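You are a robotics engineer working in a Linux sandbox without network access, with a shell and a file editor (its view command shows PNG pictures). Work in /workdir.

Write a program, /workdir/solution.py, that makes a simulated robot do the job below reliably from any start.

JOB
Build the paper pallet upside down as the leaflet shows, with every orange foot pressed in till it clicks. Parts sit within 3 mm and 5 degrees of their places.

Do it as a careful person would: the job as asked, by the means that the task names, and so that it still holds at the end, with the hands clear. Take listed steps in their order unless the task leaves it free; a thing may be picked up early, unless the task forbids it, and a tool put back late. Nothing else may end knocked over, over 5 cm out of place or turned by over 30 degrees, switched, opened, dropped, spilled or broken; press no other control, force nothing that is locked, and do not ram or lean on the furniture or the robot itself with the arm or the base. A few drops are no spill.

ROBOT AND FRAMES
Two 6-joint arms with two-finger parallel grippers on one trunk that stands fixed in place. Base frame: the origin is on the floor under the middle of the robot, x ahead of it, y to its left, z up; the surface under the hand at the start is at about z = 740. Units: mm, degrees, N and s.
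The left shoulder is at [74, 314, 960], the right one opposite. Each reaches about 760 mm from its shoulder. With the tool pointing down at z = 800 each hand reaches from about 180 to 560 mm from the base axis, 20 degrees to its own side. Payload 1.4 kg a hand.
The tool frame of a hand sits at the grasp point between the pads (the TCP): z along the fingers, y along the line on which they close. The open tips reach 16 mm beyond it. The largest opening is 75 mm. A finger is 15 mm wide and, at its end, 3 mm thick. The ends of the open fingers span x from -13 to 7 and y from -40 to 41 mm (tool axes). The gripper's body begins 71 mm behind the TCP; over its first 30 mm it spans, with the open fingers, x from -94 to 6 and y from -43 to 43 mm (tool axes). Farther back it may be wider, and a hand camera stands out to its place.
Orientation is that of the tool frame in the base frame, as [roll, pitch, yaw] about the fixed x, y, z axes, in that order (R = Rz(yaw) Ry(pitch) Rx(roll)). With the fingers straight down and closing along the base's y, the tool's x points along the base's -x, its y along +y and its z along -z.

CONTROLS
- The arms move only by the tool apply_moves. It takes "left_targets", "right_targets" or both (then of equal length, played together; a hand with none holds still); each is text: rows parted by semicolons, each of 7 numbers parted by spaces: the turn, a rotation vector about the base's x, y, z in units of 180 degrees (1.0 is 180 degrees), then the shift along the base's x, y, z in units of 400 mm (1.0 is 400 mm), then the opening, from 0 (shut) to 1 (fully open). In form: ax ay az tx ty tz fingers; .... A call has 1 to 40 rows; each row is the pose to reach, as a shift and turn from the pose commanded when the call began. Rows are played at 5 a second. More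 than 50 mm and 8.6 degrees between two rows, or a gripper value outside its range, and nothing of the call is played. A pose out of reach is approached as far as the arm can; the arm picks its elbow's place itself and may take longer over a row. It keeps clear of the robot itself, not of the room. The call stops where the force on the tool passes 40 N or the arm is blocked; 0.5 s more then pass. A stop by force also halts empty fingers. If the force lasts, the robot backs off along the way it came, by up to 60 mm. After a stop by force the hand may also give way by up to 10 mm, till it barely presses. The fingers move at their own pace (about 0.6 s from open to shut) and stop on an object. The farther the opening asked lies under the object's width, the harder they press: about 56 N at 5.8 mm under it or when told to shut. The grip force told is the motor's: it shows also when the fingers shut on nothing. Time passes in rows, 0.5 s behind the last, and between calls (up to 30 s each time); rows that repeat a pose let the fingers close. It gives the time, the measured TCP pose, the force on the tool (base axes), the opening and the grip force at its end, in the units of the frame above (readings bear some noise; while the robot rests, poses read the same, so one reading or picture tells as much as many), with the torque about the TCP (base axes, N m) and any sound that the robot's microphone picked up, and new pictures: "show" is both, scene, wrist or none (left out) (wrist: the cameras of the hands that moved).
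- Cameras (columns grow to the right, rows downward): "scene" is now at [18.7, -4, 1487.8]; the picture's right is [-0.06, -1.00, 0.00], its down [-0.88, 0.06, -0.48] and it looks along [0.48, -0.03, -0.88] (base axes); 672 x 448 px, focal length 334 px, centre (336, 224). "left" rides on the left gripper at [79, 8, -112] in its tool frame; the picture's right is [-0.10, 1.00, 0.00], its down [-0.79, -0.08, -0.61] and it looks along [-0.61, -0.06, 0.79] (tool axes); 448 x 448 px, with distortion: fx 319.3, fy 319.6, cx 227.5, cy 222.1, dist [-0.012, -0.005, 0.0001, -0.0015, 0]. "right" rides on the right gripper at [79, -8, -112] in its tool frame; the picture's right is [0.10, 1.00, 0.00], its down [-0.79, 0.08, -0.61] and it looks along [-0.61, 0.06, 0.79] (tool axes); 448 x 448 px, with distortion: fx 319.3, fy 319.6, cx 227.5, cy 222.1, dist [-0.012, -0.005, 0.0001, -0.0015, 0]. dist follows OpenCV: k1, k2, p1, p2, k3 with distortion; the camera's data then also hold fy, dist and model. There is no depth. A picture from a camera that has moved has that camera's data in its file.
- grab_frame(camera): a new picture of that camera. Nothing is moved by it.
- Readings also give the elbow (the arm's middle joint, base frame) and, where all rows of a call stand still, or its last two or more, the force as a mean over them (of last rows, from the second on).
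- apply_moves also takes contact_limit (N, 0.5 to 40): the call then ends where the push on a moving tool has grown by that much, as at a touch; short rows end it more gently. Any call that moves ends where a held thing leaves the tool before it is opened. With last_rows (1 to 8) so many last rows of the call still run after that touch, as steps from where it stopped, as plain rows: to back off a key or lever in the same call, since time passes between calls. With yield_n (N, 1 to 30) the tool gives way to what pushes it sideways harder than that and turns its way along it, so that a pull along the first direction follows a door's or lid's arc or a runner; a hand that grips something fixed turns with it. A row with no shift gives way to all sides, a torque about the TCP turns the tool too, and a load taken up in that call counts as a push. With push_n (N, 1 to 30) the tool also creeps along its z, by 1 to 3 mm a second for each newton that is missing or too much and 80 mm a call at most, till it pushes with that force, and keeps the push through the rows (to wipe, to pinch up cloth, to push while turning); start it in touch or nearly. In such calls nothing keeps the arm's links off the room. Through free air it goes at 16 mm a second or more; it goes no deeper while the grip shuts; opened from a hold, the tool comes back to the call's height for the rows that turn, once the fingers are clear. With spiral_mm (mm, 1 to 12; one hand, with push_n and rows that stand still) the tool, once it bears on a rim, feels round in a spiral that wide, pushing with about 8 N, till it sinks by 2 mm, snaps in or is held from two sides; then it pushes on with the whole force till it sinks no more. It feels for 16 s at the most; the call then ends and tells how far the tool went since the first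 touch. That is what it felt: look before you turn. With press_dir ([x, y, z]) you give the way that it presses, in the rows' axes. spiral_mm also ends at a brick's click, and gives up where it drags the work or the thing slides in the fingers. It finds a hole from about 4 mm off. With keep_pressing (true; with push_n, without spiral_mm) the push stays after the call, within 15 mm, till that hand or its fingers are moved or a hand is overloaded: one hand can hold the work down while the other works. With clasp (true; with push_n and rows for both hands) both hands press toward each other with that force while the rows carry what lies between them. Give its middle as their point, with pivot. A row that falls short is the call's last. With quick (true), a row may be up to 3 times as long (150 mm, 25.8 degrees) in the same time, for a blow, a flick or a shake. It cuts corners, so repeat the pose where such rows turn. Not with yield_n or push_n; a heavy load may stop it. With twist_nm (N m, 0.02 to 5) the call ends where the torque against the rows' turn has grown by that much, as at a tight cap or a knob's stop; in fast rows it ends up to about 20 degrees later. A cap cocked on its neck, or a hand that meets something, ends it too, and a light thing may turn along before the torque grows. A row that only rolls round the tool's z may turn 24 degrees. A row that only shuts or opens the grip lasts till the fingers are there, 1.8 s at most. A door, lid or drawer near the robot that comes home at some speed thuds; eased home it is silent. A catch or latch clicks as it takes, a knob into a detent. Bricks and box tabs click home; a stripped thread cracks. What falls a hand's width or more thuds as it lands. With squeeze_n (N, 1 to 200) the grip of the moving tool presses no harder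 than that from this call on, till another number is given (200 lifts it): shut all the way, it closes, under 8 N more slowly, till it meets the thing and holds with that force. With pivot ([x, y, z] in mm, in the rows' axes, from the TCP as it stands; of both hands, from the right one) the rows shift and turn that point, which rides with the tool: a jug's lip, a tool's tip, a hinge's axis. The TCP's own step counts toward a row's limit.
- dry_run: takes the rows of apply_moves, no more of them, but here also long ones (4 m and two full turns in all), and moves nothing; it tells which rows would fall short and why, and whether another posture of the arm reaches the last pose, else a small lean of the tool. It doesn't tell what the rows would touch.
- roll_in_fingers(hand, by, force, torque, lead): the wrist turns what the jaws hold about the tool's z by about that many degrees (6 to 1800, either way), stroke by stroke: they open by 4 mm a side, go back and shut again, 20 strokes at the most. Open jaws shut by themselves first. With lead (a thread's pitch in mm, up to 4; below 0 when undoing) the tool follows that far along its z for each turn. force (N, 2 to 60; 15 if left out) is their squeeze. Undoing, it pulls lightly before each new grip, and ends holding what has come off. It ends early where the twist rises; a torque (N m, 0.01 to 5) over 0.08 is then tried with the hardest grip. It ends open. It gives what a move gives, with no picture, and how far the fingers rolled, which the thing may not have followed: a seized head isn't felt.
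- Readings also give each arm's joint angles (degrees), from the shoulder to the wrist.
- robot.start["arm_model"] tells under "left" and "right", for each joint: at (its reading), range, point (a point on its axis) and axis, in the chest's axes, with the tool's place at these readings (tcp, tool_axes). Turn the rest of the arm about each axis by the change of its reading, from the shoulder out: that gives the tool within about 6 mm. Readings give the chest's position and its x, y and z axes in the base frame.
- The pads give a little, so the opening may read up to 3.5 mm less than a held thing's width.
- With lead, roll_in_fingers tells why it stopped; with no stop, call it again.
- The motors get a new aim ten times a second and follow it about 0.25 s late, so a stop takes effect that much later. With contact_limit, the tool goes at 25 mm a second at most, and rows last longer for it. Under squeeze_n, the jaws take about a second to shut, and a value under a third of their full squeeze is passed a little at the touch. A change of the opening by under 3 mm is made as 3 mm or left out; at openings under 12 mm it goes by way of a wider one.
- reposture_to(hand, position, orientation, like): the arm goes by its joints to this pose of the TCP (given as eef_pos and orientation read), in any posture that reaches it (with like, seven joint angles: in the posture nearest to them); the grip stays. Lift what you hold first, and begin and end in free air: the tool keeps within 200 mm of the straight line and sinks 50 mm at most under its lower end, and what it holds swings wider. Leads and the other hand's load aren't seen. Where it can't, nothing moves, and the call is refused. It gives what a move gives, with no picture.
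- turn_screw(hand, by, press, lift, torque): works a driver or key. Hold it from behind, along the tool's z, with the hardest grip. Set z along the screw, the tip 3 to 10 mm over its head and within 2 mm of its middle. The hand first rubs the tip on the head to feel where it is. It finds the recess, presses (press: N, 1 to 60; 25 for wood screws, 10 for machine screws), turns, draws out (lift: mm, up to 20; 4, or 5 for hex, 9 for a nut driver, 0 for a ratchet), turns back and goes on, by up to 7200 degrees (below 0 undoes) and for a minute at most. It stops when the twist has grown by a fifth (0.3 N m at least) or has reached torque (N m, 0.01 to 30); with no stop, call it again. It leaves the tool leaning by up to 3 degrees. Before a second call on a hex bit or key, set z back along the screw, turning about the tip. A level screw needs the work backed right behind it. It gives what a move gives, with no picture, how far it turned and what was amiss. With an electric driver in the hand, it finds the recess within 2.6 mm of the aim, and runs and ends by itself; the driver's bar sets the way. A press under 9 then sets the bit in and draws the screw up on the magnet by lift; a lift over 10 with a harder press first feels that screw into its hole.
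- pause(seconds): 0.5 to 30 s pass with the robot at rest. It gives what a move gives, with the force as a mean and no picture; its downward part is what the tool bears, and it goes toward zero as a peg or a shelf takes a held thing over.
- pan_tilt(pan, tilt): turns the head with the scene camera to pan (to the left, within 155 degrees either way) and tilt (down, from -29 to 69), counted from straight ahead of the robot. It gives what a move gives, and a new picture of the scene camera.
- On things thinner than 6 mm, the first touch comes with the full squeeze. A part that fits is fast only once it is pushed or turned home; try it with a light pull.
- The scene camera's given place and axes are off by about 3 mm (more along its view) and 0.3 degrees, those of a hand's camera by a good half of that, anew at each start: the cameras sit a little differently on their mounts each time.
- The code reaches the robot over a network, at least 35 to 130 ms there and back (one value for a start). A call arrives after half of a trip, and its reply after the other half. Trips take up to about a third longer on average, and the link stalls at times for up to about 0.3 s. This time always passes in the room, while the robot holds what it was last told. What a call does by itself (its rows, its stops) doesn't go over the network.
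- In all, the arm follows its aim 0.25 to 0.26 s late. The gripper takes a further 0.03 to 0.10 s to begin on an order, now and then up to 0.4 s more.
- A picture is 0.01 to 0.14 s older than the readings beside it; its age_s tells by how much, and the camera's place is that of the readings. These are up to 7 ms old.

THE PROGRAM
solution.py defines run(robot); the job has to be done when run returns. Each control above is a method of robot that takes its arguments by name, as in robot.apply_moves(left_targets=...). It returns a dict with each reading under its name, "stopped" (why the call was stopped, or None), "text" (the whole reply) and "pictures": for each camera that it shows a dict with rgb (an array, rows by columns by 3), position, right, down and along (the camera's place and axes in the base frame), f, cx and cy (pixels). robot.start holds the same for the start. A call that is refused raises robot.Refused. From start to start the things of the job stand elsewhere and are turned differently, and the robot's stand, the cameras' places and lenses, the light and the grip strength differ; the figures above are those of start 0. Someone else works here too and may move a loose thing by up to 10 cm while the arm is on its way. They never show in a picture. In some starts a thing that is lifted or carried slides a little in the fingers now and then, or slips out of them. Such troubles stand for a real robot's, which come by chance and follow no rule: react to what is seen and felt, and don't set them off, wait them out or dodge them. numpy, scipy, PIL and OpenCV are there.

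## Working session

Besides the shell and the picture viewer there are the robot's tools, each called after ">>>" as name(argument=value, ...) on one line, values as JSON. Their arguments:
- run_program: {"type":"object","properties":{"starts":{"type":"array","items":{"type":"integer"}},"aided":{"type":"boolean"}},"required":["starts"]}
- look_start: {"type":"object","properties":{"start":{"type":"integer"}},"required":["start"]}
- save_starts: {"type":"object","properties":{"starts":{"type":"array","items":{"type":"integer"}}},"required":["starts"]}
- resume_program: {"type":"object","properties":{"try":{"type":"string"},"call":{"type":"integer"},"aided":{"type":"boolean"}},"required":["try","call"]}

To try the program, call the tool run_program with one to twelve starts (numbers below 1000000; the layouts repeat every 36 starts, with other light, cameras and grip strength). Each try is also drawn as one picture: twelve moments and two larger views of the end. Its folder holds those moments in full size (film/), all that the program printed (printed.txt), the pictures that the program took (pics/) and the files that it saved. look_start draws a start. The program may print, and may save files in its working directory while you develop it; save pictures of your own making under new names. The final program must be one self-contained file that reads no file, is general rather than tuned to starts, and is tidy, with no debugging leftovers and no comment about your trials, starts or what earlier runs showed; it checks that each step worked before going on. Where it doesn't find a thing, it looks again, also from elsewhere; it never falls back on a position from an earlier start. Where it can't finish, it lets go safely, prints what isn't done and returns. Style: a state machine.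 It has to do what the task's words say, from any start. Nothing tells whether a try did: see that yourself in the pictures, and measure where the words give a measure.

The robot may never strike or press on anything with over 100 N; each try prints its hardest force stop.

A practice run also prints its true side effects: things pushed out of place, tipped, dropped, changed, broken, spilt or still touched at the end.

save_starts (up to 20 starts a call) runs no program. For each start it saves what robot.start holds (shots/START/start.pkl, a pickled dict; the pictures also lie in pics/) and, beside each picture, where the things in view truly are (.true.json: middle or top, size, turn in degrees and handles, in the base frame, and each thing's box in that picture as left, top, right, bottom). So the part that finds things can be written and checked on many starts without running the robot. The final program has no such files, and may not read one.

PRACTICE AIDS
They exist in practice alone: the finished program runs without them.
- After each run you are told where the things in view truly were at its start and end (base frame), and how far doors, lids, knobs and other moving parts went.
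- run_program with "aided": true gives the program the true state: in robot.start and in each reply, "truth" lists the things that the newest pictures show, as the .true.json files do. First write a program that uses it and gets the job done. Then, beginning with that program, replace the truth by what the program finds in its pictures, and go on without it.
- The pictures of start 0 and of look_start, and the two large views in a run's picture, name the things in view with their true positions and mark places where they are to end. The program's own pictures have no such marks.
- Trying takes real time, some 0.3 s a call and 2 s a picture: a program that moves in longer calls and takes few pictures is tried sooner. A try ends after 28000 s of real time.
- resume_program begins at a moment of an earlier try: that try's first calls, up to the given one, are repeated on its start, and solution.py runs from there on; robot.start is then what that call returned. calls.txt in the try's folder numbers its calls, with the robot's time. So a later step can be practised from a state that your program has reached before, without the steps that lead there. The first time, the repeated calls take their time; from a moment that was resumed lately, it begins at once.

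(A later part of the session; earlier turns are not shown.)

View /workdir/dev/a.png

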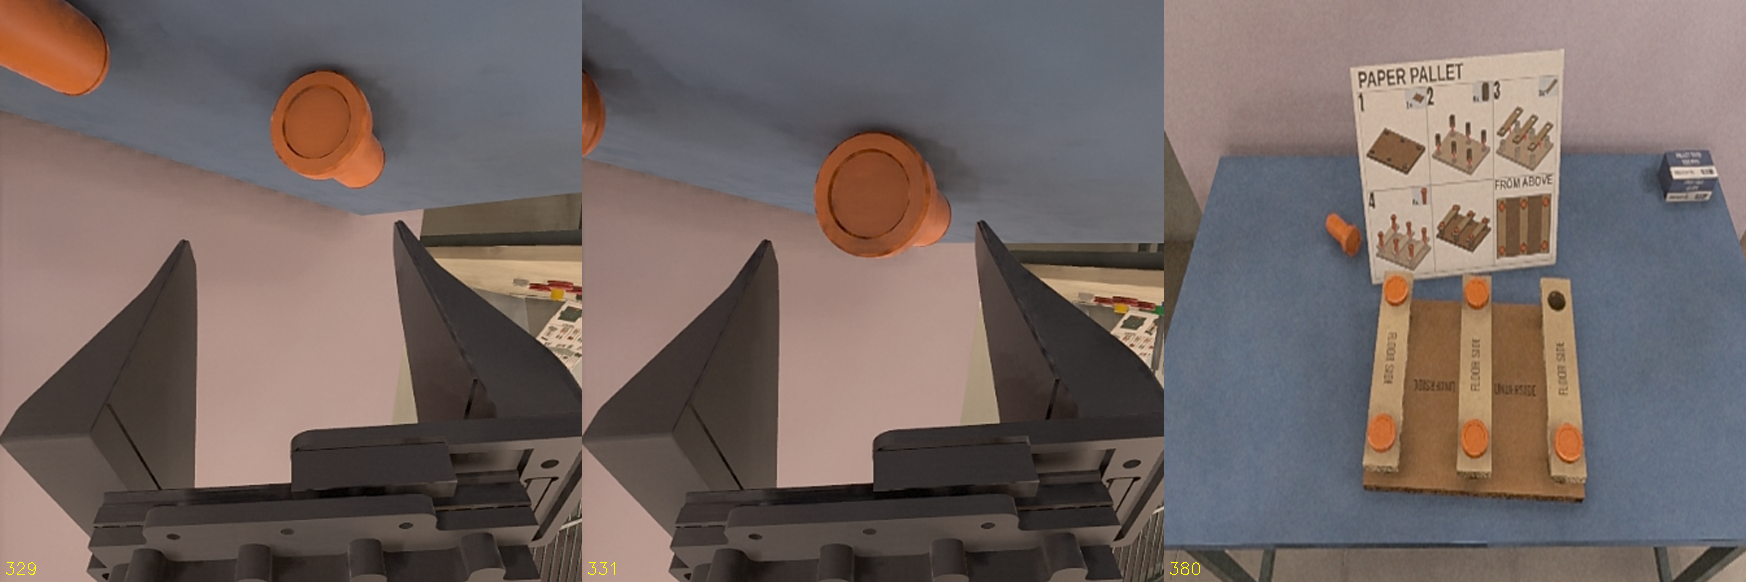

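```bash
cd /workdir; wc -l src/*.py; cat src/a_geom.py src/b_arm.py
```

```text
   149 src/a_geom.py
   221 src/b_arm.py
   186 src/c_parts.py
   277 src/d_view.py
   168 src/e_plan.py
   154 src/f_survey.py
   229 src/g_pallet.py
   188 src/h_planner.py
   301 src/i_hand.py
   184 src/j_job.py
  2057 total
import math

import cv2
import numpy as np
from scipy.spatial.transform import Rotation

UP = np.array([0.0, 0.0, 1.0])


# ---------------------------------------------------------------- geometry
# Poses are 4 x 4 matrices; lengths are in mm and angles in degrees.

def unit(v):
    v = np.asarray(v, float)
    return v / np.maximum(np.linalg.norm(v, axis=-1, keepdims=True), 1e-9)


def rot_x(a):
    c, s = math.cos(math.radians(a)), math.sin(math.radians(a))
    return np.array([[1.0, 0, 0], [0, c, -s], [0, s, c]])


def rot_y(a):
    c, s = math.cos(math.radians(a)), math.sin(math.radians(a))
    return np.array([[c, 0, s], [0, 1.0, 0], [-s, 0, c]])


def rot_z(a):
    c, s = math.cos(math.radians(a)), math.sin(math.radians(a))
    return np.array([[c, -s, 0], [s, c, 0], [0, 0, 1.0]])


def rot(vector):
    return cv2.Rodrigues(np.radians(np.asarray(vector, float)))[0]


def turn_of(matrix):
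    return Rotation.from_matrix(matrix[:3, :3]).as_rotvec(degrees=True)


def pose(place=(0, 0, 0), turn=None):
    out = np.eye(4)
    out[:3, 3] = place
    if turn is not None:
        out[:3, :3] = turn
    return out


def inverse(T):
    return pose(-T[:3, :3].T @ T[:3, 3], T[:3, :3].T)


def carry(T, points):
    return np.asarray(points, float) @ T[:3, :3].T + T[:3, 3]


def shifted(T, by):
    return pose(T[:3, 3] + by, T[:3, :3])


def nudged(T, twist):
    """T shifted and turned about its origin, both in the outer frame's axes."""
    return pose(T[:3, 3] + twist[:3], rot(twist[3:]) @ T[:3, :3])


def twist_between(start, end):
    return np.r_[end[:3, 3] - start[:3, 3], turn_of(end[:3, :3] @ start[:3, :3].T)]


def angle_between(a, b):
    return math.degrees(math.acos(min(1.0, max(-1.0, float(unit(a) @ unit(b))))))


def heading(v):
    return math.degrees(math.atan2(v[1], v[0]))


def swing(a, b):
    """The least turn that takes direction a to direction b."""
    return rot(unit(np.cross(a, b)) * angle_between(a, b))


# -------------------------------------------------------------- kinematics

SIDES = {"left": 1, "right": -1}
JOINT_LOW = np.array([-148.0, -88, 2, -88, 2, -118])
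JOINT_HIGH = np.array([173.0, 118, 175, 88, 178, 118])
SHOULDER_OUT, UPPER_ARM, FOREARM, WRIST = 20.0, 264.0, np.array([-60.0, 0, 245]), 73.75
TCP_FROM_WRIST = np.array([44.0, 0, 166.57])
FOREARM_LENGTH = float(np.linalg.norm(FOREARM))
FOREARM_BEND = math.degrees(math.atan2(-FOREARM[0], FOREARM[2]))
LONGEST_REACH = UPPER_ARM + FOREARM_LENGTH - 1.8


def arm_base(side):
    return np.array([60.0, 300.0 * SIDES[side], 960.0])


def arm_chain(side, q):
    """The tool's pose and the places of shoulder, elbow and both wrist joints."""
    sign = SIDES[side]
    plane = rot_z(-sign * q[0])
    shoulder = arm_base(side) + plane[:, 0] * SHOULDER_OUT
    elbow = shoulder + plane @ rot_y(q[1])[:, 2] * UPPER_ARM
    pitch = elbow + plane @ rot_y(q[1] + q[2]) @ FOREARM
    turn = plane @ rot_y(q[1] + q[2] + q[3])
    wrist = pitch + turn[:, 2] * WRIST
    turn = turn @ rot_x(-sign * (q[4] - 90)) @ rot_z(-sign * q[5])
    return pose(wrist + turn @ TCP_FROM_WRIST, turn), np.array([shoulder, elbow, pitch, wrist])


def forward(side, q):
    return arm_chain(side, q)[0]


def arm_plane(side, T):
    """For tool poses: the arm's azimuth, the wrist's pitch, and how far out and up the forearm's end lies."""
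    R = T[..., :3, :3]
    wrist = T[..., :3, 3] - R @ TCP_FROM_WRIST - arm_base(side)
    azimuth = np.arctan2(wrist[..., 1], wrist[..., 0])
    pitch = np.arctan2(R[..., 0, 2] * np.cos(azimuth) + R[..., 1, 2] * np.sin(azimuth), R[..., 2, 2]) % (2 * np.pi)
    out = np.hypot(wrist[..., 0], wrist[..., 1]) - SHOULDER_OUT - WRIST * np.sin(pitch)
    return azimuth, pitch, out, wrist[..., 2] - WRIST * np.cos(pitch)


def overreach(side, T):
    """The shifts by which tool poses lie beyond the arm's reach."""
    azimuth, _, out, up = arm_plane(side, T)
    excess = np.maximum(1 - LONGEST_REACH / np.hypot(out, up), 0)
    return np.stack([out * np.cos(azimuth), out * np.sin(azimuth), up], axis=-1) * excess[..., None]


def backward(side, T):
    """Joint angles, elbow up, for a tool pose or a stack of them; beyond reach the arm falls short."""
    sign = SIDES[side]
    azimuth, pitch, out, up = arm_plane(side, T)
    across = T[..., 1, :3] * np.cos(azimuth)[..., None] - T[..., 0, :3] * np.sin(azimuth)[..., None]
    span = np.clip(np.hypot(out, up), 50, LONGEST_REACH)
    elbow = np.arccos((span ** 2 - UPPER_ARM ** 2 - FOREARM_LENGTH ** 2) / (2 * UPPER_ARM * FOREARM_LENGTH))
    shoulder = np.arctan2(out, up) - np.arctan2(FOREARM_LENGTH * np.sin(elbow), UPPER_ARM + FOREARM_LENGTH * np.cos(elbow))
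    elbow = elbow + math.radians(FOREARM_BEND)
    return np.degrees(np.stack([-sign * azimuth, shoulder, elbow, pitch - shoulder - elbow,
                                np.pi / 2 + sign * np.arcsin(np.clip(across[..., 2], -1, 1)),
                                -sign * np.arctan2(across[..., 0], across[..., 1])], axis=-1))


def joint_room(q):
    """Degrees left to the nearest joint stop."""
    return np.minimum(q - JOINT_LOW, JOINT_HIGH - q).min(axis=-1)


# --------------------------------------------------------------------- arm

class Calibration:
    """Kalman filter on how the true tool pose differs from the one that is read.

    State: joint offsets (6), passing joint errors (6), base shift and tilt (6),
    tool shift and turn (6), sag of shoulder, elbow and wrist (3) and more or less backlash (6).
    """

    PASSING = slice(6, 12)
    SPREAD = np.r_[1, 1.5, 2, 2, 2, 3, [0.18] * 6, 6, 6, 3, 0.3, 0.3, 0.01, 2, 2, 2, 0.3, 0.3, 0.01, 1, 1, 0.7,
                   [0.08] * 6]
    BACKLASH = np.array([0.17, 0.07, 0.07, 0.09, 0.09, 0.09])

    def __init__(self, side):
        self.side = side
        self.x = np.zeros(len(self.SPREAD))
        self.P = np.diag(self.SPREAD ** 2)

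    @property
    def backlash(self):
        return np.maximum(self.BACKLASH + self.x[27:], 0)

    def _joint_errors(self, q, way, x):
        sag = np.sin(np.radians(np.cumsum(q[1:4]) - [0, FOREARM_BEND, 0]))
        return x[:6] + x[self.PASSING] - (self.BACKLASH + x[27:]) * way + np.r_[0, x[24:27] * sag, 0, 0]

    def _frames(self, x):
        base = pose(arm_base(self.side))
        return nudged(base, x[12:18]) @ inverse(base), nudged(np.eye(4), x[18:24])

    def tool(self, q, way=0, x=None):
        """True tool pose at the readings q, reached with the joints moving that way."""
        x = self.x if x is None else x
        base, tool = self._frames(x)
        return base @ forward(self.side, q + self._joint_errors(q, way, x)) @ tool

    def nominal(self, T):
        base, tool = self._frames(self.x)
        return inverse(base) @ T @ inverse(tool)

    def joints(self, T):
        """The readings at which the tool truly has the pose T (or a stack of poses)."""
        true = backward(self.side, self.nominal(T))
        sag = np.sin(np.radians(np.cumsum(true[..., 1:4], axis=-1) - [0, FOREARM_BEND, 0]))
        q = true - self.x[:6] - self.x[self.PASSING]
        q[..., 1:4] -= self.x[24:27] * sag
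        return q

    def travelled(self, by):
        keep = np.ones(len(self.x))
        keep[self.PASSING] = np.exp(-np.abs(by).max() / 40 - np.minimum(np.abs(by), 1) * 0.1)
        self.x *= keep
        self.P = self.P * np.outer(keep, keep) + np.diag((1 - keep ** 2) * self.SPREAD ** 2)

    def _slope(self, q, way):
        here = self.tool(q, way)
        steps = np.eye(len(self.x)) * 0.01
        return np.array([twist_between(here, self.tool(q, way, self.x + s)) for s in steps]).T / 0.01

    def doubt(self, q, way):
        slope = self._slope(q, way)
        return slope @ self.P @ slope.T

    def learn(self, q, way, seen, doubt_after):
        """Takes in a tool pose and its covariance that were fitted from the present doubt."""
        slope = self._slope(q, way)
        before = slope @ self.P @ slope.T
        gain = self.P @ slope.T @ np.linalg.inv(before)
        for _ in range(3):
            self.x = self.x + gain @ twist_between(self.tool(q, way), seen)
        self.P = self.P - gain @ (before - doubt_after) @ gain.T


class Mishap(Exception):
    """A step did not go as meant."""


class Link:
    """The robot's controls, with the last readings and all that was heard."""

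    def __init__(self, robot):
        self.robot, self.reply, self.sounds, self.arms = robot, robot.start, [], []

    def call(self, name, **arguments):
        reply = getattr(self.robot, name)(**arguments)
        logcall(name, arguments, reply)  #DEV
        if reply.get("heard"):
            self.sounds.append(str(reply["heard"]))
        if "left_eef_pos" in reply:
            self.reply = reply
            for arm in self.arms:
                arm.refresh()
        return reply

    def view(self, camera):
        return View(self.call("grab_frame", camera=camera)["pictures"][camera])


class Arm:
    """Moves one arm by true tool poses, leading each joint by what its friction holds back."""

    STIFFNESS = np.array([80.0, 80, 80, 40, 40, 40])

    def __init__(self, link, side):
        self.link, self.side = link, side
        self.calibration = Calibration(side)
        self.q = self._read_joints()
        self.aim, self.aim_known = self.q.copy(), True
        self.way = np.zeros(6)
        self.bias = np.array([0, -0.2, -0.1, -0.1, 0, 0])
        self.drag = np.array([0.45, 1.2, 0.8, 0.8, 0.65, 0.6])
        self.opening = 75.0
        link.arms.append(self)

    def _read_joints(self):
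        return np.delete(np.array(self.link.reply[self.side + "_joint angles"], float), 2)

    def refresh(self):
        """Takes the joints from the pose reading, which is finer than the joint readings."""
        read = self._read_joints()
        fine = backward(self.side, self.read_pose())
        q = np.clip(fine, read - 0.06, read + 0.06) if np.all(np.abs(fine - read) < 1) else read
        self.calibration.travelled(np.where(np.abs(q - self.q) > 0.1, q - self.q, 0))
        self.way = np.clip(self.way + (q - self.q) / 0.2, -1, 1)
        self.q = q

    def read_pose(self):
        reply = self.link.reply
        turn = Rotation.from_euler("xyz", reply[self.side + "_orientation"], degrees=True)
        return pose(reply[self.side + "_eef_pos"], turn.as_matrix())

    @property
    def tool(self):
        return self.calibration.tool(self.q, self.way)

    @property
    def width(self):
        return self.link.reply[self.side + "_width"]

    @property
    def force(self):
        return np.array(self.link.reply[self.side + "_force"])

    def _rows_between(self, last, aim):
        count = 1
        while True:
            rows = [last + (aim - last) * k / count for k in range(count + 1)]
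            poses = [forward(self.side, row) for row in rows]
            steps = np.array([twist_between(a, b) for a, b in zip(poses, poses[1:])])
            excess = max(np.linalg.norm(steps[:, :3], axis=1).max() / 48, np.linalg.norm(steps[:, 3:], axis=1).max() / 8.4)
            if excess <= 1:
                return rows[1:]
            count = max(count + 1, int(count * excess))

    def play(self, aims, **options):
        """Plays joint aims as rows."""
        rows = [row for last, aim in zip([self.aim] + list(aims), aims) for row in self._rows_between(last, aim)]
        for first in range(0, len(rows), 40):
            batch, origin = rows[first:first + 40], forward(self.side, self.aim)
            steps = [twist_between(origin, forward(self.side, aim)) for aim in batch]
            text = "; ".join(" ".join("%.5f" % v for v in (*s[3:] / 180, *s[:3] / 400, self.opening / 75)) for s in steps)
            reply = self.link.call("apply_moves", **{self.side + "_targets": text}, **options)
            self.aim = batch[-1]
            if reply["stopped"] or any("out of reach" in key for key in reply):
                self.aim, self.aim_known = self.q + self.bias, False
                raise Mishap("the %s arm stopped: %s" % (self.side, reply["stopped"] or "out of reach"))

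    def lead(self, q):
        """How far each joint's aim has to run ahead of it; the shoulder rubs harder the more it bears."""
        out = np.linalg.norm(arm_chain(self.side, q)[1][3, :2] - arm_base(self.side)[:2])
        return self.drag * [1, max(out, 230) / 340, 1, 1, 1, 1]

    def follow(self, path, rest=1, free=True):
        """Leads the joints through these angles; in free air it learns from where they come to rest."""
        play = self.calibration.backlash
        aims, last, way, run = [], self.q - play * self.way, self.way * 0.6, np.zeros(6)
        for q in path:
            moving = np.abs(q - last) > 0.08
            run = np.where(moving, np.where(run * (q - last) > 0, run, 0) + q - last, run)
            way, last = np.where(moving, np.sign(q - last), way), np.where(moving, q, last)
            aims.append(np.clip(last + self.bias + way * (self.lead(q) + play), JOINT_LOW + 0.3, JOINT_HIGH - 0.3))
        self.play(aims + aims[-1:] * rest)
        self.way = np.where(np.abs(run) > 0.35, np.sign(run), self.way)
        if free and self.aim_known:
            miss = np.where(np.abs(way) == 1, np.clip(last + way * play - self.q, -1, 1), 0)
            self.bias += 0.3 * miss
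            self.drag = np.clip(self.drag + 0.08 * way * miss, 0.2, 1.8)
        elif free:
            self.aim, self.aim_known = self.q + self.bias + way * self.lead(self.q), True

    def line(self, start, goal, step):
        """Joint angles along the straight way between two tool poses."""
        twist = twist_between(start, goal)
        count = int(max(np.linalg.norm(twist[:3]), 4 * np.linalg.norm(twist[3:])) / step) + 1
        return list(self.calibration.joints(np.array([nudged(start, twist * k / count) for k in range(1, count + 1)])))

    def glide(self, goal, step=12.0, free=True):
        self.follow(self.line(self.tool, goal, step), free=free)

    def descend(self, goal, height):
        """Comes down to a pose from this height, each time in the same way, so that its miss repeats."""
        top = raised(goal, height)
        rise = self.line(self.tool, raised(self.tool, max(0.0, top[2, 3] - self.tool[2, 3])), 12)
        way_down = self.line(top, goal, 3.5)
        start = self.calibration.joints(top)
        still = np.abs(way_down[-1] - start) < 0.4
        aside = start - 0.8 * still * np.where(way_down[-1] - start < -0.05, -1, 1)
        self.follow(rise + [aside, aside, start] + way_down, free=False)

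    def bearing(self, force):
        """The change of the joints' aims that makes the tool bear down with this force where it stands."""
        here = forward(self.side, self.q)
        rises = np.array([forward(self.side, self.q + step)[2, 3] - here[2, 3] for step in np.eye(6) * 0.01])
        return np.degrees(-force * rises / 1000 / math.radians(0.01) / self.STIFFNESS)

    def grip(self, opening, rows=4, **options):
        self.opening = opening
        self.play([self.aim] * rows, **options)
```

```bash
cd /workdir; cat src/c_parts.py src/d_view.py
```

```text
# ------------------------------------------------------------------- parts
# Each part's frame lies in its middle. Solids are (half sizes, centre height, round).

TABLE = 740.0
CORE_RADIUS, CORE_BORE, CORE_HALF = 22.0, 18.0, 30.0
SHAFT_RADIUS, FLANGE_RADIUS, FOOT_HALF, FLANGE_UNDER = 16.8, 24.0, 41.0, 29.0
DECK_HALF, RUNNER_HALF = np.array([200.0, 150, 10]), np.array([150.0, 29, 8])
COLUMNS, HOLE_OUT = (-160.0, 0.0, 160.0), 110.0
RECESS_DEPTH, RECESS_RADIUS, DISC_RADIUS = 10.0, 23.3, 16.3
RUNNER_HOLE, RUNNER_BORE_DEPTH = 18.6, 6.0

# For each kind, the ways it can rest: the tilt of its axis and the height of its middle.
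RESTS = {"deck": [(0, DECK_HALF[2])], "runner": [(0, RUNNER_HALF[2])], "core": [(0, CORE_HALF), (90, CORE_RADIUS)],
         "foot": [(0, FOOT_HALF), (84.1, 21.0), (180, FOOT_HALF)]}

SOLIDS = {
    "deck": [(DECK_HALF, 0.0, False)],
    "runner": [(RUNNER_HALF, 0.0, False)],
    "core": [(np.array([CORE_RADIUS, CORE_RADIUS, CORE_HALF]), 0.0, True)],
    "foot": [(np.array([SHAFT_RADIUS, SHAFT_RADIUS, 35.0]), -6.0, True),
             (np.array([FLANGE_RADIUS, FLANGE_RADIUS, 6.0]), 35.0, True)],
}

# Kinds of edge, by what tells their inner side from their outer side, and the pixels by which blur shifts each.
WARM, BRIGHT, DISC, ORANGE, GLOSS, PALE, TUBE, BORE = EDGE_KINDS = range(8)
BLEED = np.array([0.2, -0.2, 0.0, 0.0, 0.1, 0.3, 0.0, -0.2])


def circle(centre, radius, count, kind, inward=False):
    angle = (np.arange(count) + 0.5) * 2 * np.pi / count
    out = np.c_[np.cos(angle), np.sin(angle), np.zeros(count)]
    return np.c_[centre + radius * out, np.cross(UP, out), -out if inward else out, np.full(count, kind)]


def segment(start, end, outward, spacing, kind):
    start, end = np.asarray(start, float), np.asarray(end, float)
    count = max(2, int(np.linalg.norm(end - start) / spacing))
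    along = (np.arange(count)[:, None] + 0.5) / count
    return np.c_[start + (end - start) * along, np.tile(np.r_[unit(end - start), unit(outward), kind], (count, 1))]


def rays_hit(solids, eye, points, grow=0.0, beyond=np.inf):
    """Which rays from the eye meet the solids, no farther than so much beyond their point."""
    way = points - eye
    reach = 1 + beyond / np.linalg.norm(way, axis=1)
    way = np.where(np.abs(way) < 1e-6, 1e-6, way)
    hit = np.zeros(len(points), bool)
    for half, height, is_round in solids:
        origin = eye - [0, 0, height]
        a, b = (-half - grow - origin) / way, (half + grow - origin) / way
        near, far = np.minimum(a, b).max(axis=1), np.maximum(a, b).min(axis=1)
        if is_round:
            square = (way[:, :2] ** 2).sum(axis=1)
            middle = -(way[:, :2] @ origin[:2]) / square
            room = middle ** 2 - (origin[:2] @ origin[:2] - (half[0] + grow) ** 2) / square
            span = np.sqrt(np.maximum(room, 0))
            near, far = np.maximum(near, middle - span), np.minimum(far, middle + span)
        hit |= (near < far) & (far > 0) & (near < reach)
    return hit


class Part:
    """A thing on the table: its kind, its pose and the solids that it fills."""

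    def __init__(self, kind, at, solids=None):
        self.kind, self.at = kind, at
        self.solids = solids or SOLIDS[kind]
        self.failures = 0

    @property
    def place(self):
        return self.at[:3, 3]

    @property
    def axis(self):
        return self.at[:3, 2]

    def distance(self, points):
        """Signed distance of points from the part's surface."""
        local = (points - self.place) @ self.at[:3, :3]
        best = np.inf
        for half, height, is_round in self.solids:
            gap = np.abs(local - [0, 0, height]) - half
            if is_round:
                gap = np.stack([np.hypot(local[..., 0], local[..., 1]) - half[0], gap[..., 2]], axis=-1)
            best = np.minimum(best, np.linalg.norm(np.maximum(gap, 0), axis=-1) + np.minimum(gap.max(axis=-1), 0))
        return best

    def hulls(self):
        """For each solid, points whose convex hull it is."""
        out = []
        for half, height, is_round in self.solids:
            ring = circle(0, 1, 16, 0)[:, :2] if is_round else np.array([[1, 1], [1, -1], [-1, 1], [-1, -1]])
            points = np.array([(x, y, z) for x, y in ring for z in (-1, 1)]) * half + height * UP
            out.append(carry(self.at, points))
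        return out

    @property
    def bottom(self):
        return min(hull[:, 2].min() for hull in self.hulls())

    def at_rest(self, floor):
        """The pose in which the part comes to rest when it is let go on a level surface."""
        lean = angle_between(self.axis, UP)
        lean = min(lean, 180 - lean) if self.kind == "core" else lean
        tilt, height = min(RESTS[self.kind], key=lambda rest: abs(rest[0] - lean))
        way = self.axis if 0 < tilt < 180 else self.at[:3, 0]
        return pose(np.r_[self.place[:2], floor + height], rot_z(heading(way)) @ rot_y(tilt))

    def bounds(self):
        """The lowest and the highest corner of a box round the part."""
        half = np.max([half + abs(height) * UP for half, height, _ in self.solids], axis=0)
        reach = np.abs(self.at[:3, :3]) @ half
        return self.place - reach, self.place + reach

    def hides(self, eye, points, grow, beyond):
        back = inverse(self.at)
        return rays_hit(self.solids, carry(back, eye), carry(back, points), grow, beyond)

    def edges(self, eye):
        """Points, directions, outward normals and kinds of the edges seen from the eye."""
        local_eye = carry(inverse(self.at), eye)
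        rows = getattr(self, "_%s_edges" % self.kind)(local_eye)
        turn = self.at[:3, :3].T
        points, along = carry(self.at, rows[:, :3]), rows[:, 3:6] @ turn
        normal = unit(np.cross(points - eye, along))
        normal *= np.where((normal * (rows[:, 6:9] @ turn)).sum(axis=1) < 0, -1, 1)[:, None]
        return points, along, normal, rows[:, 9].astype(int)

    @staticmethod
    def _board_edges(half, eye, spacing, free_kind):
        rows = []
        for out in np.array([[1.0, 0, 0], [-1, 0, 0], [0, 1, 0], [0, -1, 0]]):
            middle, run = (out + UP) * half, np.cross(UP, out) * (half - 3)
            wall_seen = (eye - middle) @ out > 0.1 * abs(eye[2])
            rows.append(segment(middle - run, middle + run, out, spacing, BRIGHT if wall_seen else free_kind))
        return rows

    def _deck_edges(self, eye):
        rows = self._board_edges(DECK_HALF, eye, 10, WARM)
        for hole in [np.array([x, y, DECK_HALF[2]]) for x in COLUMNS for y in (-HOLE_OUT, HOLE_OUT)]:
            disc = circle(hole - RECESS_DEPTH * UP, DISC_RADIUS, 24, DISC, inward=True)
            at_mouth = disc[:, :3] + (eye - disc[:, :3]) * RECESS_DEPTH / (eye[2] - disc[0, 2])
            rows.append(disc[np.linalg.norm(at_mouth - hole, axis=1) < RECESS_RADIUS - 1.5])
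            if np.linalg.norm(eye - hole) < 260:
                rows.append(circle(hole, RECESS_RADIUS, 24, BRIGHT, inward=True))
        return np.vstack(rows)

    def _runner_edges(self, eye):
        rows = self._board_edges(RUNNER_HALF, eye, 6, PALE)
        for x in (-HOLE_OUT, HOLE_OUT):
            rim = circle(np.array([x, 0, RUNNER_HALF[2]]), RUNNER_HOLE, 24, PALE, inward=True)
            rows.append(rim)
        return np.vstack(rows)

    def _outline(self, eye, rims, tubes, kind):
        """The outline of a round part with these rims (height, radius) and walls (from, to, radius)."""
        rows = [circle(height * UP, radius, 32, kind) for height, radius in rims]
        away = max(np.hypot(eye[0], eye[1]), 1e-6)
        for low, high, radius in tubes:
            if away > radius + 1:
                for sense in (-1, 1):
                    out = rot_z(heading(eye) + sense * math.degrees(math.acos(radius / away)))[:, 0]
                    rows.append(segment(radius * out + low * UP, radius * out + high * UP, out, 4, kind))
        rows = np.vstack(rows)
        normal = unit(np.cross(rows[:, :3] - eye, rows[:, 3:6]))
        normal *= np.sign((normal * (rows[:, :3] - np.clip(rows[:, 2:3], -25, 35) * UP)).sum(axis=1))[:, None]
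        rows[:, 6:9] = normal
        return rows[~rays_hit(self.solids, eye, rows[:, :3] + 1.4 * normal)]

    def _core_edges(self, eye):
        rows = [self._outline(eye, [(-CORE_HALF, CORE_RADIUS), (CORE_HALF, CORE_RADIUS)],
                              [(-CORE_HALF, CORE_HALF, CORE_RADIUS)], TUBE)]
        if abs(eye[2]) - CORE_HALF > 0.3 * np.hypot(eye[0], eye[1]):
            rows.append(circle(np.sign(eye[2]) * (CORE_HALF - 0.7) * UP, CORE_BORE, 28, BORE, inward=True))
        return np.vstack(rows)

    def _foot_edges(self, eye):
        rims = [(-FOOT_HALF, SHAFT_RADIUS - 1.5), (FLANGE_UNDER, FLANGE_RADIUS), (FOOT_HALF - 1, FLANGE_RADIUS - 0.3)]
        tubes = [(-FOOT_HALF + 4, FLANGE_UNDER, SHAFT_RADIUS), (FLANGE_UNDER, FOOT_HALF - 1, FLANGE_RADIUS)]
        rows = self._outline(eye, rims, tubes, ORANGE)
        if eye[2] > FOOT_HALF:
            rows[rows[:, 2] == FOOT_HALF - 1, 9] = GLOSS
        return rows


# ---------------------------------------------------------------- pictures

def paint(plane, pixels, value):
    """Fills the convex hull of these pixels."""
    cv2.fillConvexPoly(plane, cv2.convexHull(np.round(pixels * 8).astype(np.int32)), value, shift=3)


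class View:
    """A picture with its camera's lens and pose, and its colours made independent of brightness."""

    def __init__(self, picture):
        axes = np.array([picture["right"], picture["down"], picture["along"]], float).T
        self.camera = pose(picture["position"], Rotation.from_matrix(axes).as_matrix())
        self.focus = float(picture["f"])
        self.lens = np.array([[self.focus, 0, picture["cx"]], [0, picture.get("fy", self.focus), picture["cy"]], [0, 0, 1]])
        self.bend = np.array(picture.get("dist", np.zeros(5)), float)
        self.rgb = self._balanced(cv2.GaussianBlur(np.asarray(picture["rgb"], np.float32), (0, 0), 0.6))
        self.free = np.zeros(self.rgb.shape[:2], np.uint8)
        self.free[2:-2, 2:-2] = 1
        log = np.log(self.rgb + 6)
        self.warmth = log[..., 0] - log[..., 2]
        self.redness = log[..., 0] - log[..., 1]
        self.light = log[..., 1]

    @staticmethod
    def _balanced(rgb):
        """Takes out the colour cast, as far as the blue table shows it."""
        red, green, blue = np.log(rgb[::3, ::3].reshape(-1, 3).T + 6)
        table = (red - blue < -0.1) & (red - green < -0.03) & (green > 3.3)
        if table.sum() < 600:
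            return rgb
        warmer = np.clip(-0.37 - np.percentile((red - blue)[table], 25), -0.08, 0.2)
        redder = np.clip(-0.19 - np.percentile((red - green)[table], 25), -0.04, 0.08)
        return rgb * np.exp([redder, 0, redder - warmer]).astype(np.float32)

    @property
    def eye(self):
        return self.camera[:3, 3]

    def pixels(self, points):
        local = (points - self.eye) @ self.camera[:3, :3]
        depth = np.maximum(local[..., 2], 1)
        x, y = np.clip(local[..., 0] / depth, -2, 2), np.clip(local[..., 1] / depth, -2, 2)
        k1, k2, p1, p2, k3 = self.bend
        r = x * x + y * y
        scale = 1 + r * (k1 + r * (k2 + r * k3))
        bent = np.stack([x * scale + 2 * p1 * x * y + p2 * (r + 2 * x * x),
                         y * scale + 2 * p2 * x * y + p1 * (r + 2 * y * y)], axis=-1)
        return bent * np.diag(self.lens)[:2] + self.lens[:2, 2]

    def rays(self, pixels):
        flat = cv2.undistortPoints(np.asarray(pixels, float).reshape(-1, 1, 2), self.lens, self.bend)[:, 0]
        return unit(np.c_[flat, np.ones(len(flat))]) @ self.camera[:3, :3].T

    def on_level(self, pixels, height):
        rays = self.rays(pixels)
        return self.eye + rays * ((height - self.eye[2]) / np.minimum(rays[:, 2], -0.05))[:, None]

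    @staticmethod
    def sample(plane, pixels, mode=cv2.INTER_LINEAR):
        grid = np.ascontiguousarray(pixels if pixels.ndim == 3 else pixels[None], np.float32)
        values = cv2.remap(plane, grid, None, mode)
        return values if pixels.ndim == 3 else values[0]

    def sees(self, pixels):
        return self.sample(self.free, pixels, cv2.INTER_NEAREST) > 0

    def edge_offsets(self, points, normals, kinds, reach):
        """Seeks each edge across its run. Gives which were found, and how far outward they lie, in pixels."""
        at = self.pixels(points)
        out = unit(self.pixels(points + 0.1 * normals) - at)
        steps = np.arange(-reach - 2.5, reach + 2.6, 0.5)
        line = at[:, None] + out[:, None] * steps[:, None]
        beside = np.c_[-out[:, 1], out[:, 0]][:, None]
        profile = sum(self.sample(self.rgb, line + k * beside) for k in (-1, 0, 1)) / 3
        free = self.sees(line)
        inner = (profile[:, :-10] + profile[:, 1:-9] + profile[:, 2:-8] + profile[:, 3:-7]) / 4
        outer = (profile[:, 7:-3] + profile[:, 8:-2] + profile[:, 9:-1] + profile[:, 10:]) / 4
        score = edge_scores(np.log(inner + 6), np.log(outer + 6), kinds) * (free[:, :-10] & free[:, 10:])
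        best = (score * (1 - 0.4 * (steps[5:-5] / reach) ** 2)).argmax(axis=1)
        each = np.arange(len(points))
        slope = ((profile[:, :-2] - profile[:, 2:]) * (inner - outer)[each, best][:, None]).sum(axis=2)
        near = best[:, None] + 4 + np.arange(-3, 4)
        weight = np.maximum(slope[each[:, None], near], 0) ** 2 + 1e-9
        contrast = np.log((inner[each, best].sum(axis=1) + 18) / (outer[each, best].sum(axis=1) + 18))
        offset = (weight * steps[1:-1][near]).sum(axis=1) / weight.sum(axis=1) - BLEED[kinds] - 0.25 * contrast
        found = self.rays(at + out * offset[:, None])
        return score[each, best] > 0.12, self.focus * (found * normals).sum(axis=1)


def ramp(value, low, high):
    return np.clip((value - low) / (high - low), 0, 1)


def edge_scores(inner, outer, kinds):
    """How well the step between two log colours suits each kind of edge."""
    step = inner - outer
    warmer, redder, brighter = step[..., 0] - step[..., 2], step[..., 0] - step[..., 1], step[..., 1]
    warmth, redness = inner[..., 0] - inner[..., 2], inner[..., 0] - inner[..., 1]
    card = ramp(warmth, 0.1, 0.3) * ramp(redness, 0.62, 0.5)
    orange, pink = ramp(redness, 0.35, 0.5) * 1.5 * redder, 1.5 * redness - 0.5 * warmth
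    glare = np.maximum(3.75 * redder - 1.25 * warmer, 0.5 * brighter) * ramp(pink, -0.02, 0.06) * ramp(warmth, 0.1, 0.25)
    choices = {
        WARM: card * (0.8 * warmer + 0.3 * step[..., 0]),
        BRIGHT: card * brighter,
        DISC: card * warmer,
        ORANGE: orange,
        GLOSS: np.maximum(orange, glare),
        PALE: card * (0.8 * brighter + 0.25 * step[..., 0]),
        TUBE: card * np.maximum(warmer, 0.6 * np.abs(brighter) + np.maximum(redder, -2.2 * redder)),
        BORE: card * brighter * ramp(warmth - warmer, 0.0, 0.15),
    }
    return np.choose(kinds[:, None], [choices[kind] for kind in EDGE_KINDS])


class Freedom:
    """A way in which parts may lie off their assumed poses: twists about a centre, scaled to one sigma."""

    def __init__(self, parts, centre, twists):
        self.parts, self.centre, self.twists = parts, np.array(centre, float), np.array(twists, float).reshape(-1, 6).T

    @classmethod
    def level(cls, parts, shift, turn, lift=0.0, tilt=0.0):
        spread = np.diag([shift, shift, lift, tilt, tilt, turn])
        return cls(parts, parts[0].place, spread[np.diag(spread) > 0])

    def motion(self, amounts):
        return nudged(pose(self.centre), self.twists @ amounts) @ pose(-self.centre)

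    def velocities(self, points):
        turns = np.radians(self.twists[3:].T)
        return self.twists[:3].T + np.cross(turns, (points - self.centre)[:, None])


class Fit:
    """Fits the edges of parts to a picture. A freedom whose parts are None belongs to the camera."""

    EDGE_NOISE = 0.8

    def __init__(self, view, parts, freedoms, screens=()):
        self.view, self.parts, self.freedoms, self.screens = view, parts, freedoms, list(screens)
        self.first_camera = view.camera.copy()
        self.first_poses = [part.at.copy() for part in parts]
        ends = np.cumsum([0] + [f.twists.shape[1] for f in freedoms])
        self.spans = [slice(a, b) for a, b in zip(ends, ends[1:])]
        self.amounts = np.zeros(ends[-1])
        self.doubt = np.eye(ends[-1])
        self.shown, self.matched = np.zeros(len(parts)), np.zeros(len(parts))

    def apply(self, amounts):
        self.amounts = amounts
        self.view.camera = self.first_camera
        for part, at in zip(self.parts, self.first_poses):
            part.at = at
        for freedom, span in list(zip(self.freedoms, self.spans))[::-1]:
            motion = freedom.motion(amounts[span])
            if freedom.parts is None:
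                self.view.camera = motion @ self.view.camera
            for part in freedom.parts or ():
                part.at = motion @ part.at

    def undo(self):
        self.apply(np.zeros(len(self.amounts)))

    def visible_edges(self):
        """Edge points in sight with their normals, kinds, parts' numbers and velocities per freedom."""
        eye, found = self.view.eye, []
        for number, part in enumerate(self.parts):
            points, _, normals, kinds = part.edges(eye)
            keep = self.view.sees(self.view.pixels(points)) if len(points) else np.zeros(0, bool)
            if not keep.any():
                continue
            points, normals, kinds = points[keep], normals[keep], kinds[keep]
            keep = np.ones(len(points), bool)
            for other in self.parts + self.screens:
                if other is not part:
                    alike = other.kind == part.kind and part.kind != "runner"
                    keep &= ~other.hides(eye, points, -0.5 if other.kind == "deck" else 1.5, np.inf if alike else -2.5)
            speeds = np.zeros((len(points), len(self.amounts), 3))
            for freedom, span in zip(self.freedoms, self.spans):
                if freedom.parts is None:
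                    speeds[:, span] = -freedom.velocities(points)
                elif part in freedom.parts:
                    speeds[:, span] = freedom.velocities(points)
            found.append([a[keep] for a in (points, normals, kinds, np.full(len(points), number), speeds)])
        if sum(len(f[0]) for f in found) < 6:
            return None
        return [np.concatenate(column) for column in zip(*found)]

    def search(self, blur=3.0, rounds=6):
        """Finds the rough match from far off, by the colours on either side of the edges."""
        view, random = self.view, np.random.default_rng(0)
        planes = np.dstack([ramp(view.warmth, 0.15, 0.45) * ramp(view.redness, 0.62, 0.5), ramp(view.redness, 0.45, 0.6),
                            0.7 * view.light]).astype(np.float32)
        weights = {WARM: (1, 0, 0.2), BRIGHT: (0.3, 0, 0.8), DISC: (1, 0, 0), ORANGE: (0, 1, 0),
                   GLOSS: (0, 1, 0.3), PALE: (0.5, 0, 0.8), TUBE: (1, 0, 0), BORE: (0, 0, 0.8)}
        weights = np.array([weights[kind] for kind in EDGE_KINDS], np.float32)
        best = self.amounts[None] + random.normal(size=(900, len(self.amounts)))
        best[0] = self.amounts
        for round_ in range(rounds):
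            edges = self.visible_edges()
            if edges is None:
                return self
            points, normals, kinds, _, speeds = edges
            width = max(1.0, blur * 0.8 ** round_)
            soft = cv2.GaussianBlur(planes, (0, 0), width * 0.7)
            out = unit(view.pixels(points + 0.1 * normals) - view.pixels(points)) * (width + 0.5)
            at = view.pixels(points + np.tensordot(best - self.amounts, speeds, (1, 1)))
            step = ((view.sample(soft, at - out) - view.sample(soft, at + out)) * weights[kinds]).sum(axis=2)
            score = (np.clip(step, -0.3, 0.7) * (view.sees(at - out) & view.sees(at + out))).sum(axis=1)
            best = best[np.argsort(0.25 * (best ** 2).sum(axis=1) - score)[:16]]
            self.apply(best[0])
            picks = random.integers(0, 16, (3, 250))
            best = np.vstack([best, best[picks[0]] + 0.6 * (best[picks[1]] - best[picks[2]])
                              + random.normal(size=(250, len(self.amounts))) * 0.25 * 0.6 ** round_])
        return self

    def refine(self, reaches=(6, 4, 3, 2, 2)):
        """Robust least squares on the edges found within these numbers of pixels."""
        prior = np.eye(len(self.amounts))
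        for reach in reaches:
            edges = self.visible_edges()
            if edges is None:
                self.shown[:], self.matched[:], self.doubt = 0, 0, prior
                break
            points, normals, kinds, owners, speeds = edges
            found, offsets = self.view.edge_offsets(points, normals, kinds, reach)
            scale = self.view.focus / np.linalg.norm(points - self.view.eye, axis=1)
            slopes = (speeds * normals[:, None]).sum(axis=2) * scale[:, None]
            step = np.zeros(len(self.amounts))
            for width in (reach, reach * 0.6, reach * 0.4, max(reach * 0.3, 1.0)):
                weight = found / (1 + ((offsets - slopes @ step) / width) ** 2) ** 2 / self.EDGE_NOISE ** 2
                self.doubt = np.linalg.inv(slopes.T @ (slopes * weight[:, None]) + prior)
                step = self.doubt @ (slopes.T @ (weight * offsets) - self.amounts)
            self.apply(self.amounts + step)
            good = found & (np.abs(offsets - slopes @ step) < 1.0)
            behind = self.view.sample(self.view.warmth, self.view.pixels(points + 3 * normals / scale[:, None]))
            telling = np.where((kinds == TUBE) & (behind > 0.15), 0.3, 1)
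            self.shown = np.bincount(owners, telling, len(self.parts))
            self.matched = np.bincount(owners, telling * good, len(self.parts))
            self.debug = (points, normals, kinds, owners, found, offsets - slopes @ step)  #DEV
        return self

    def share(self, part):
        """The share of the part's visible edges that were matched."""
        number = self.parts.index(part)
        return self.matched[number] / max(self.shown[number], 8)

    def count(self, part):
        return self.matched[self.parts.index(part)]

    def contradicts(self, part):
        """Whether much of the part should be in sight, and isn't there."""
        return self.shown[self.parts.index(part)] >= 25 and self.share(part) < 0.35

    def covariance(self, freedom):
        span = self.spans[self.freedoms.index(freedom)]
        return freedom.twists @ self.doubt[span, span] @ freedom.twists.T


def best_fit(view, part, freedoms, screens):
    """Fits one part with ever wider freedoms till it matches, searching for the last; gives the share matched."""
    start, best = part.at, (0.0, part.at)
    for freedom in freedoms:
        part.at = start
        fit = Fit(view, [part], [freedom], screens)
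        share = (fit.search() if freedom is freedoms[-1] else fit).refine((5, 4, 3, 2, 2)).share(part)
        say("      fit", round(share, 2), fit.shown, twist_between(start, part.at))  #DEV
        if share > best[0] + 0.07:
            best = (share, part.at)
            note("part", view, fit)  #DEV
        if best[0] > 0.8:
            break
    part.at = best[1] if best[0] > 0.45 else start
    return best[0]
```

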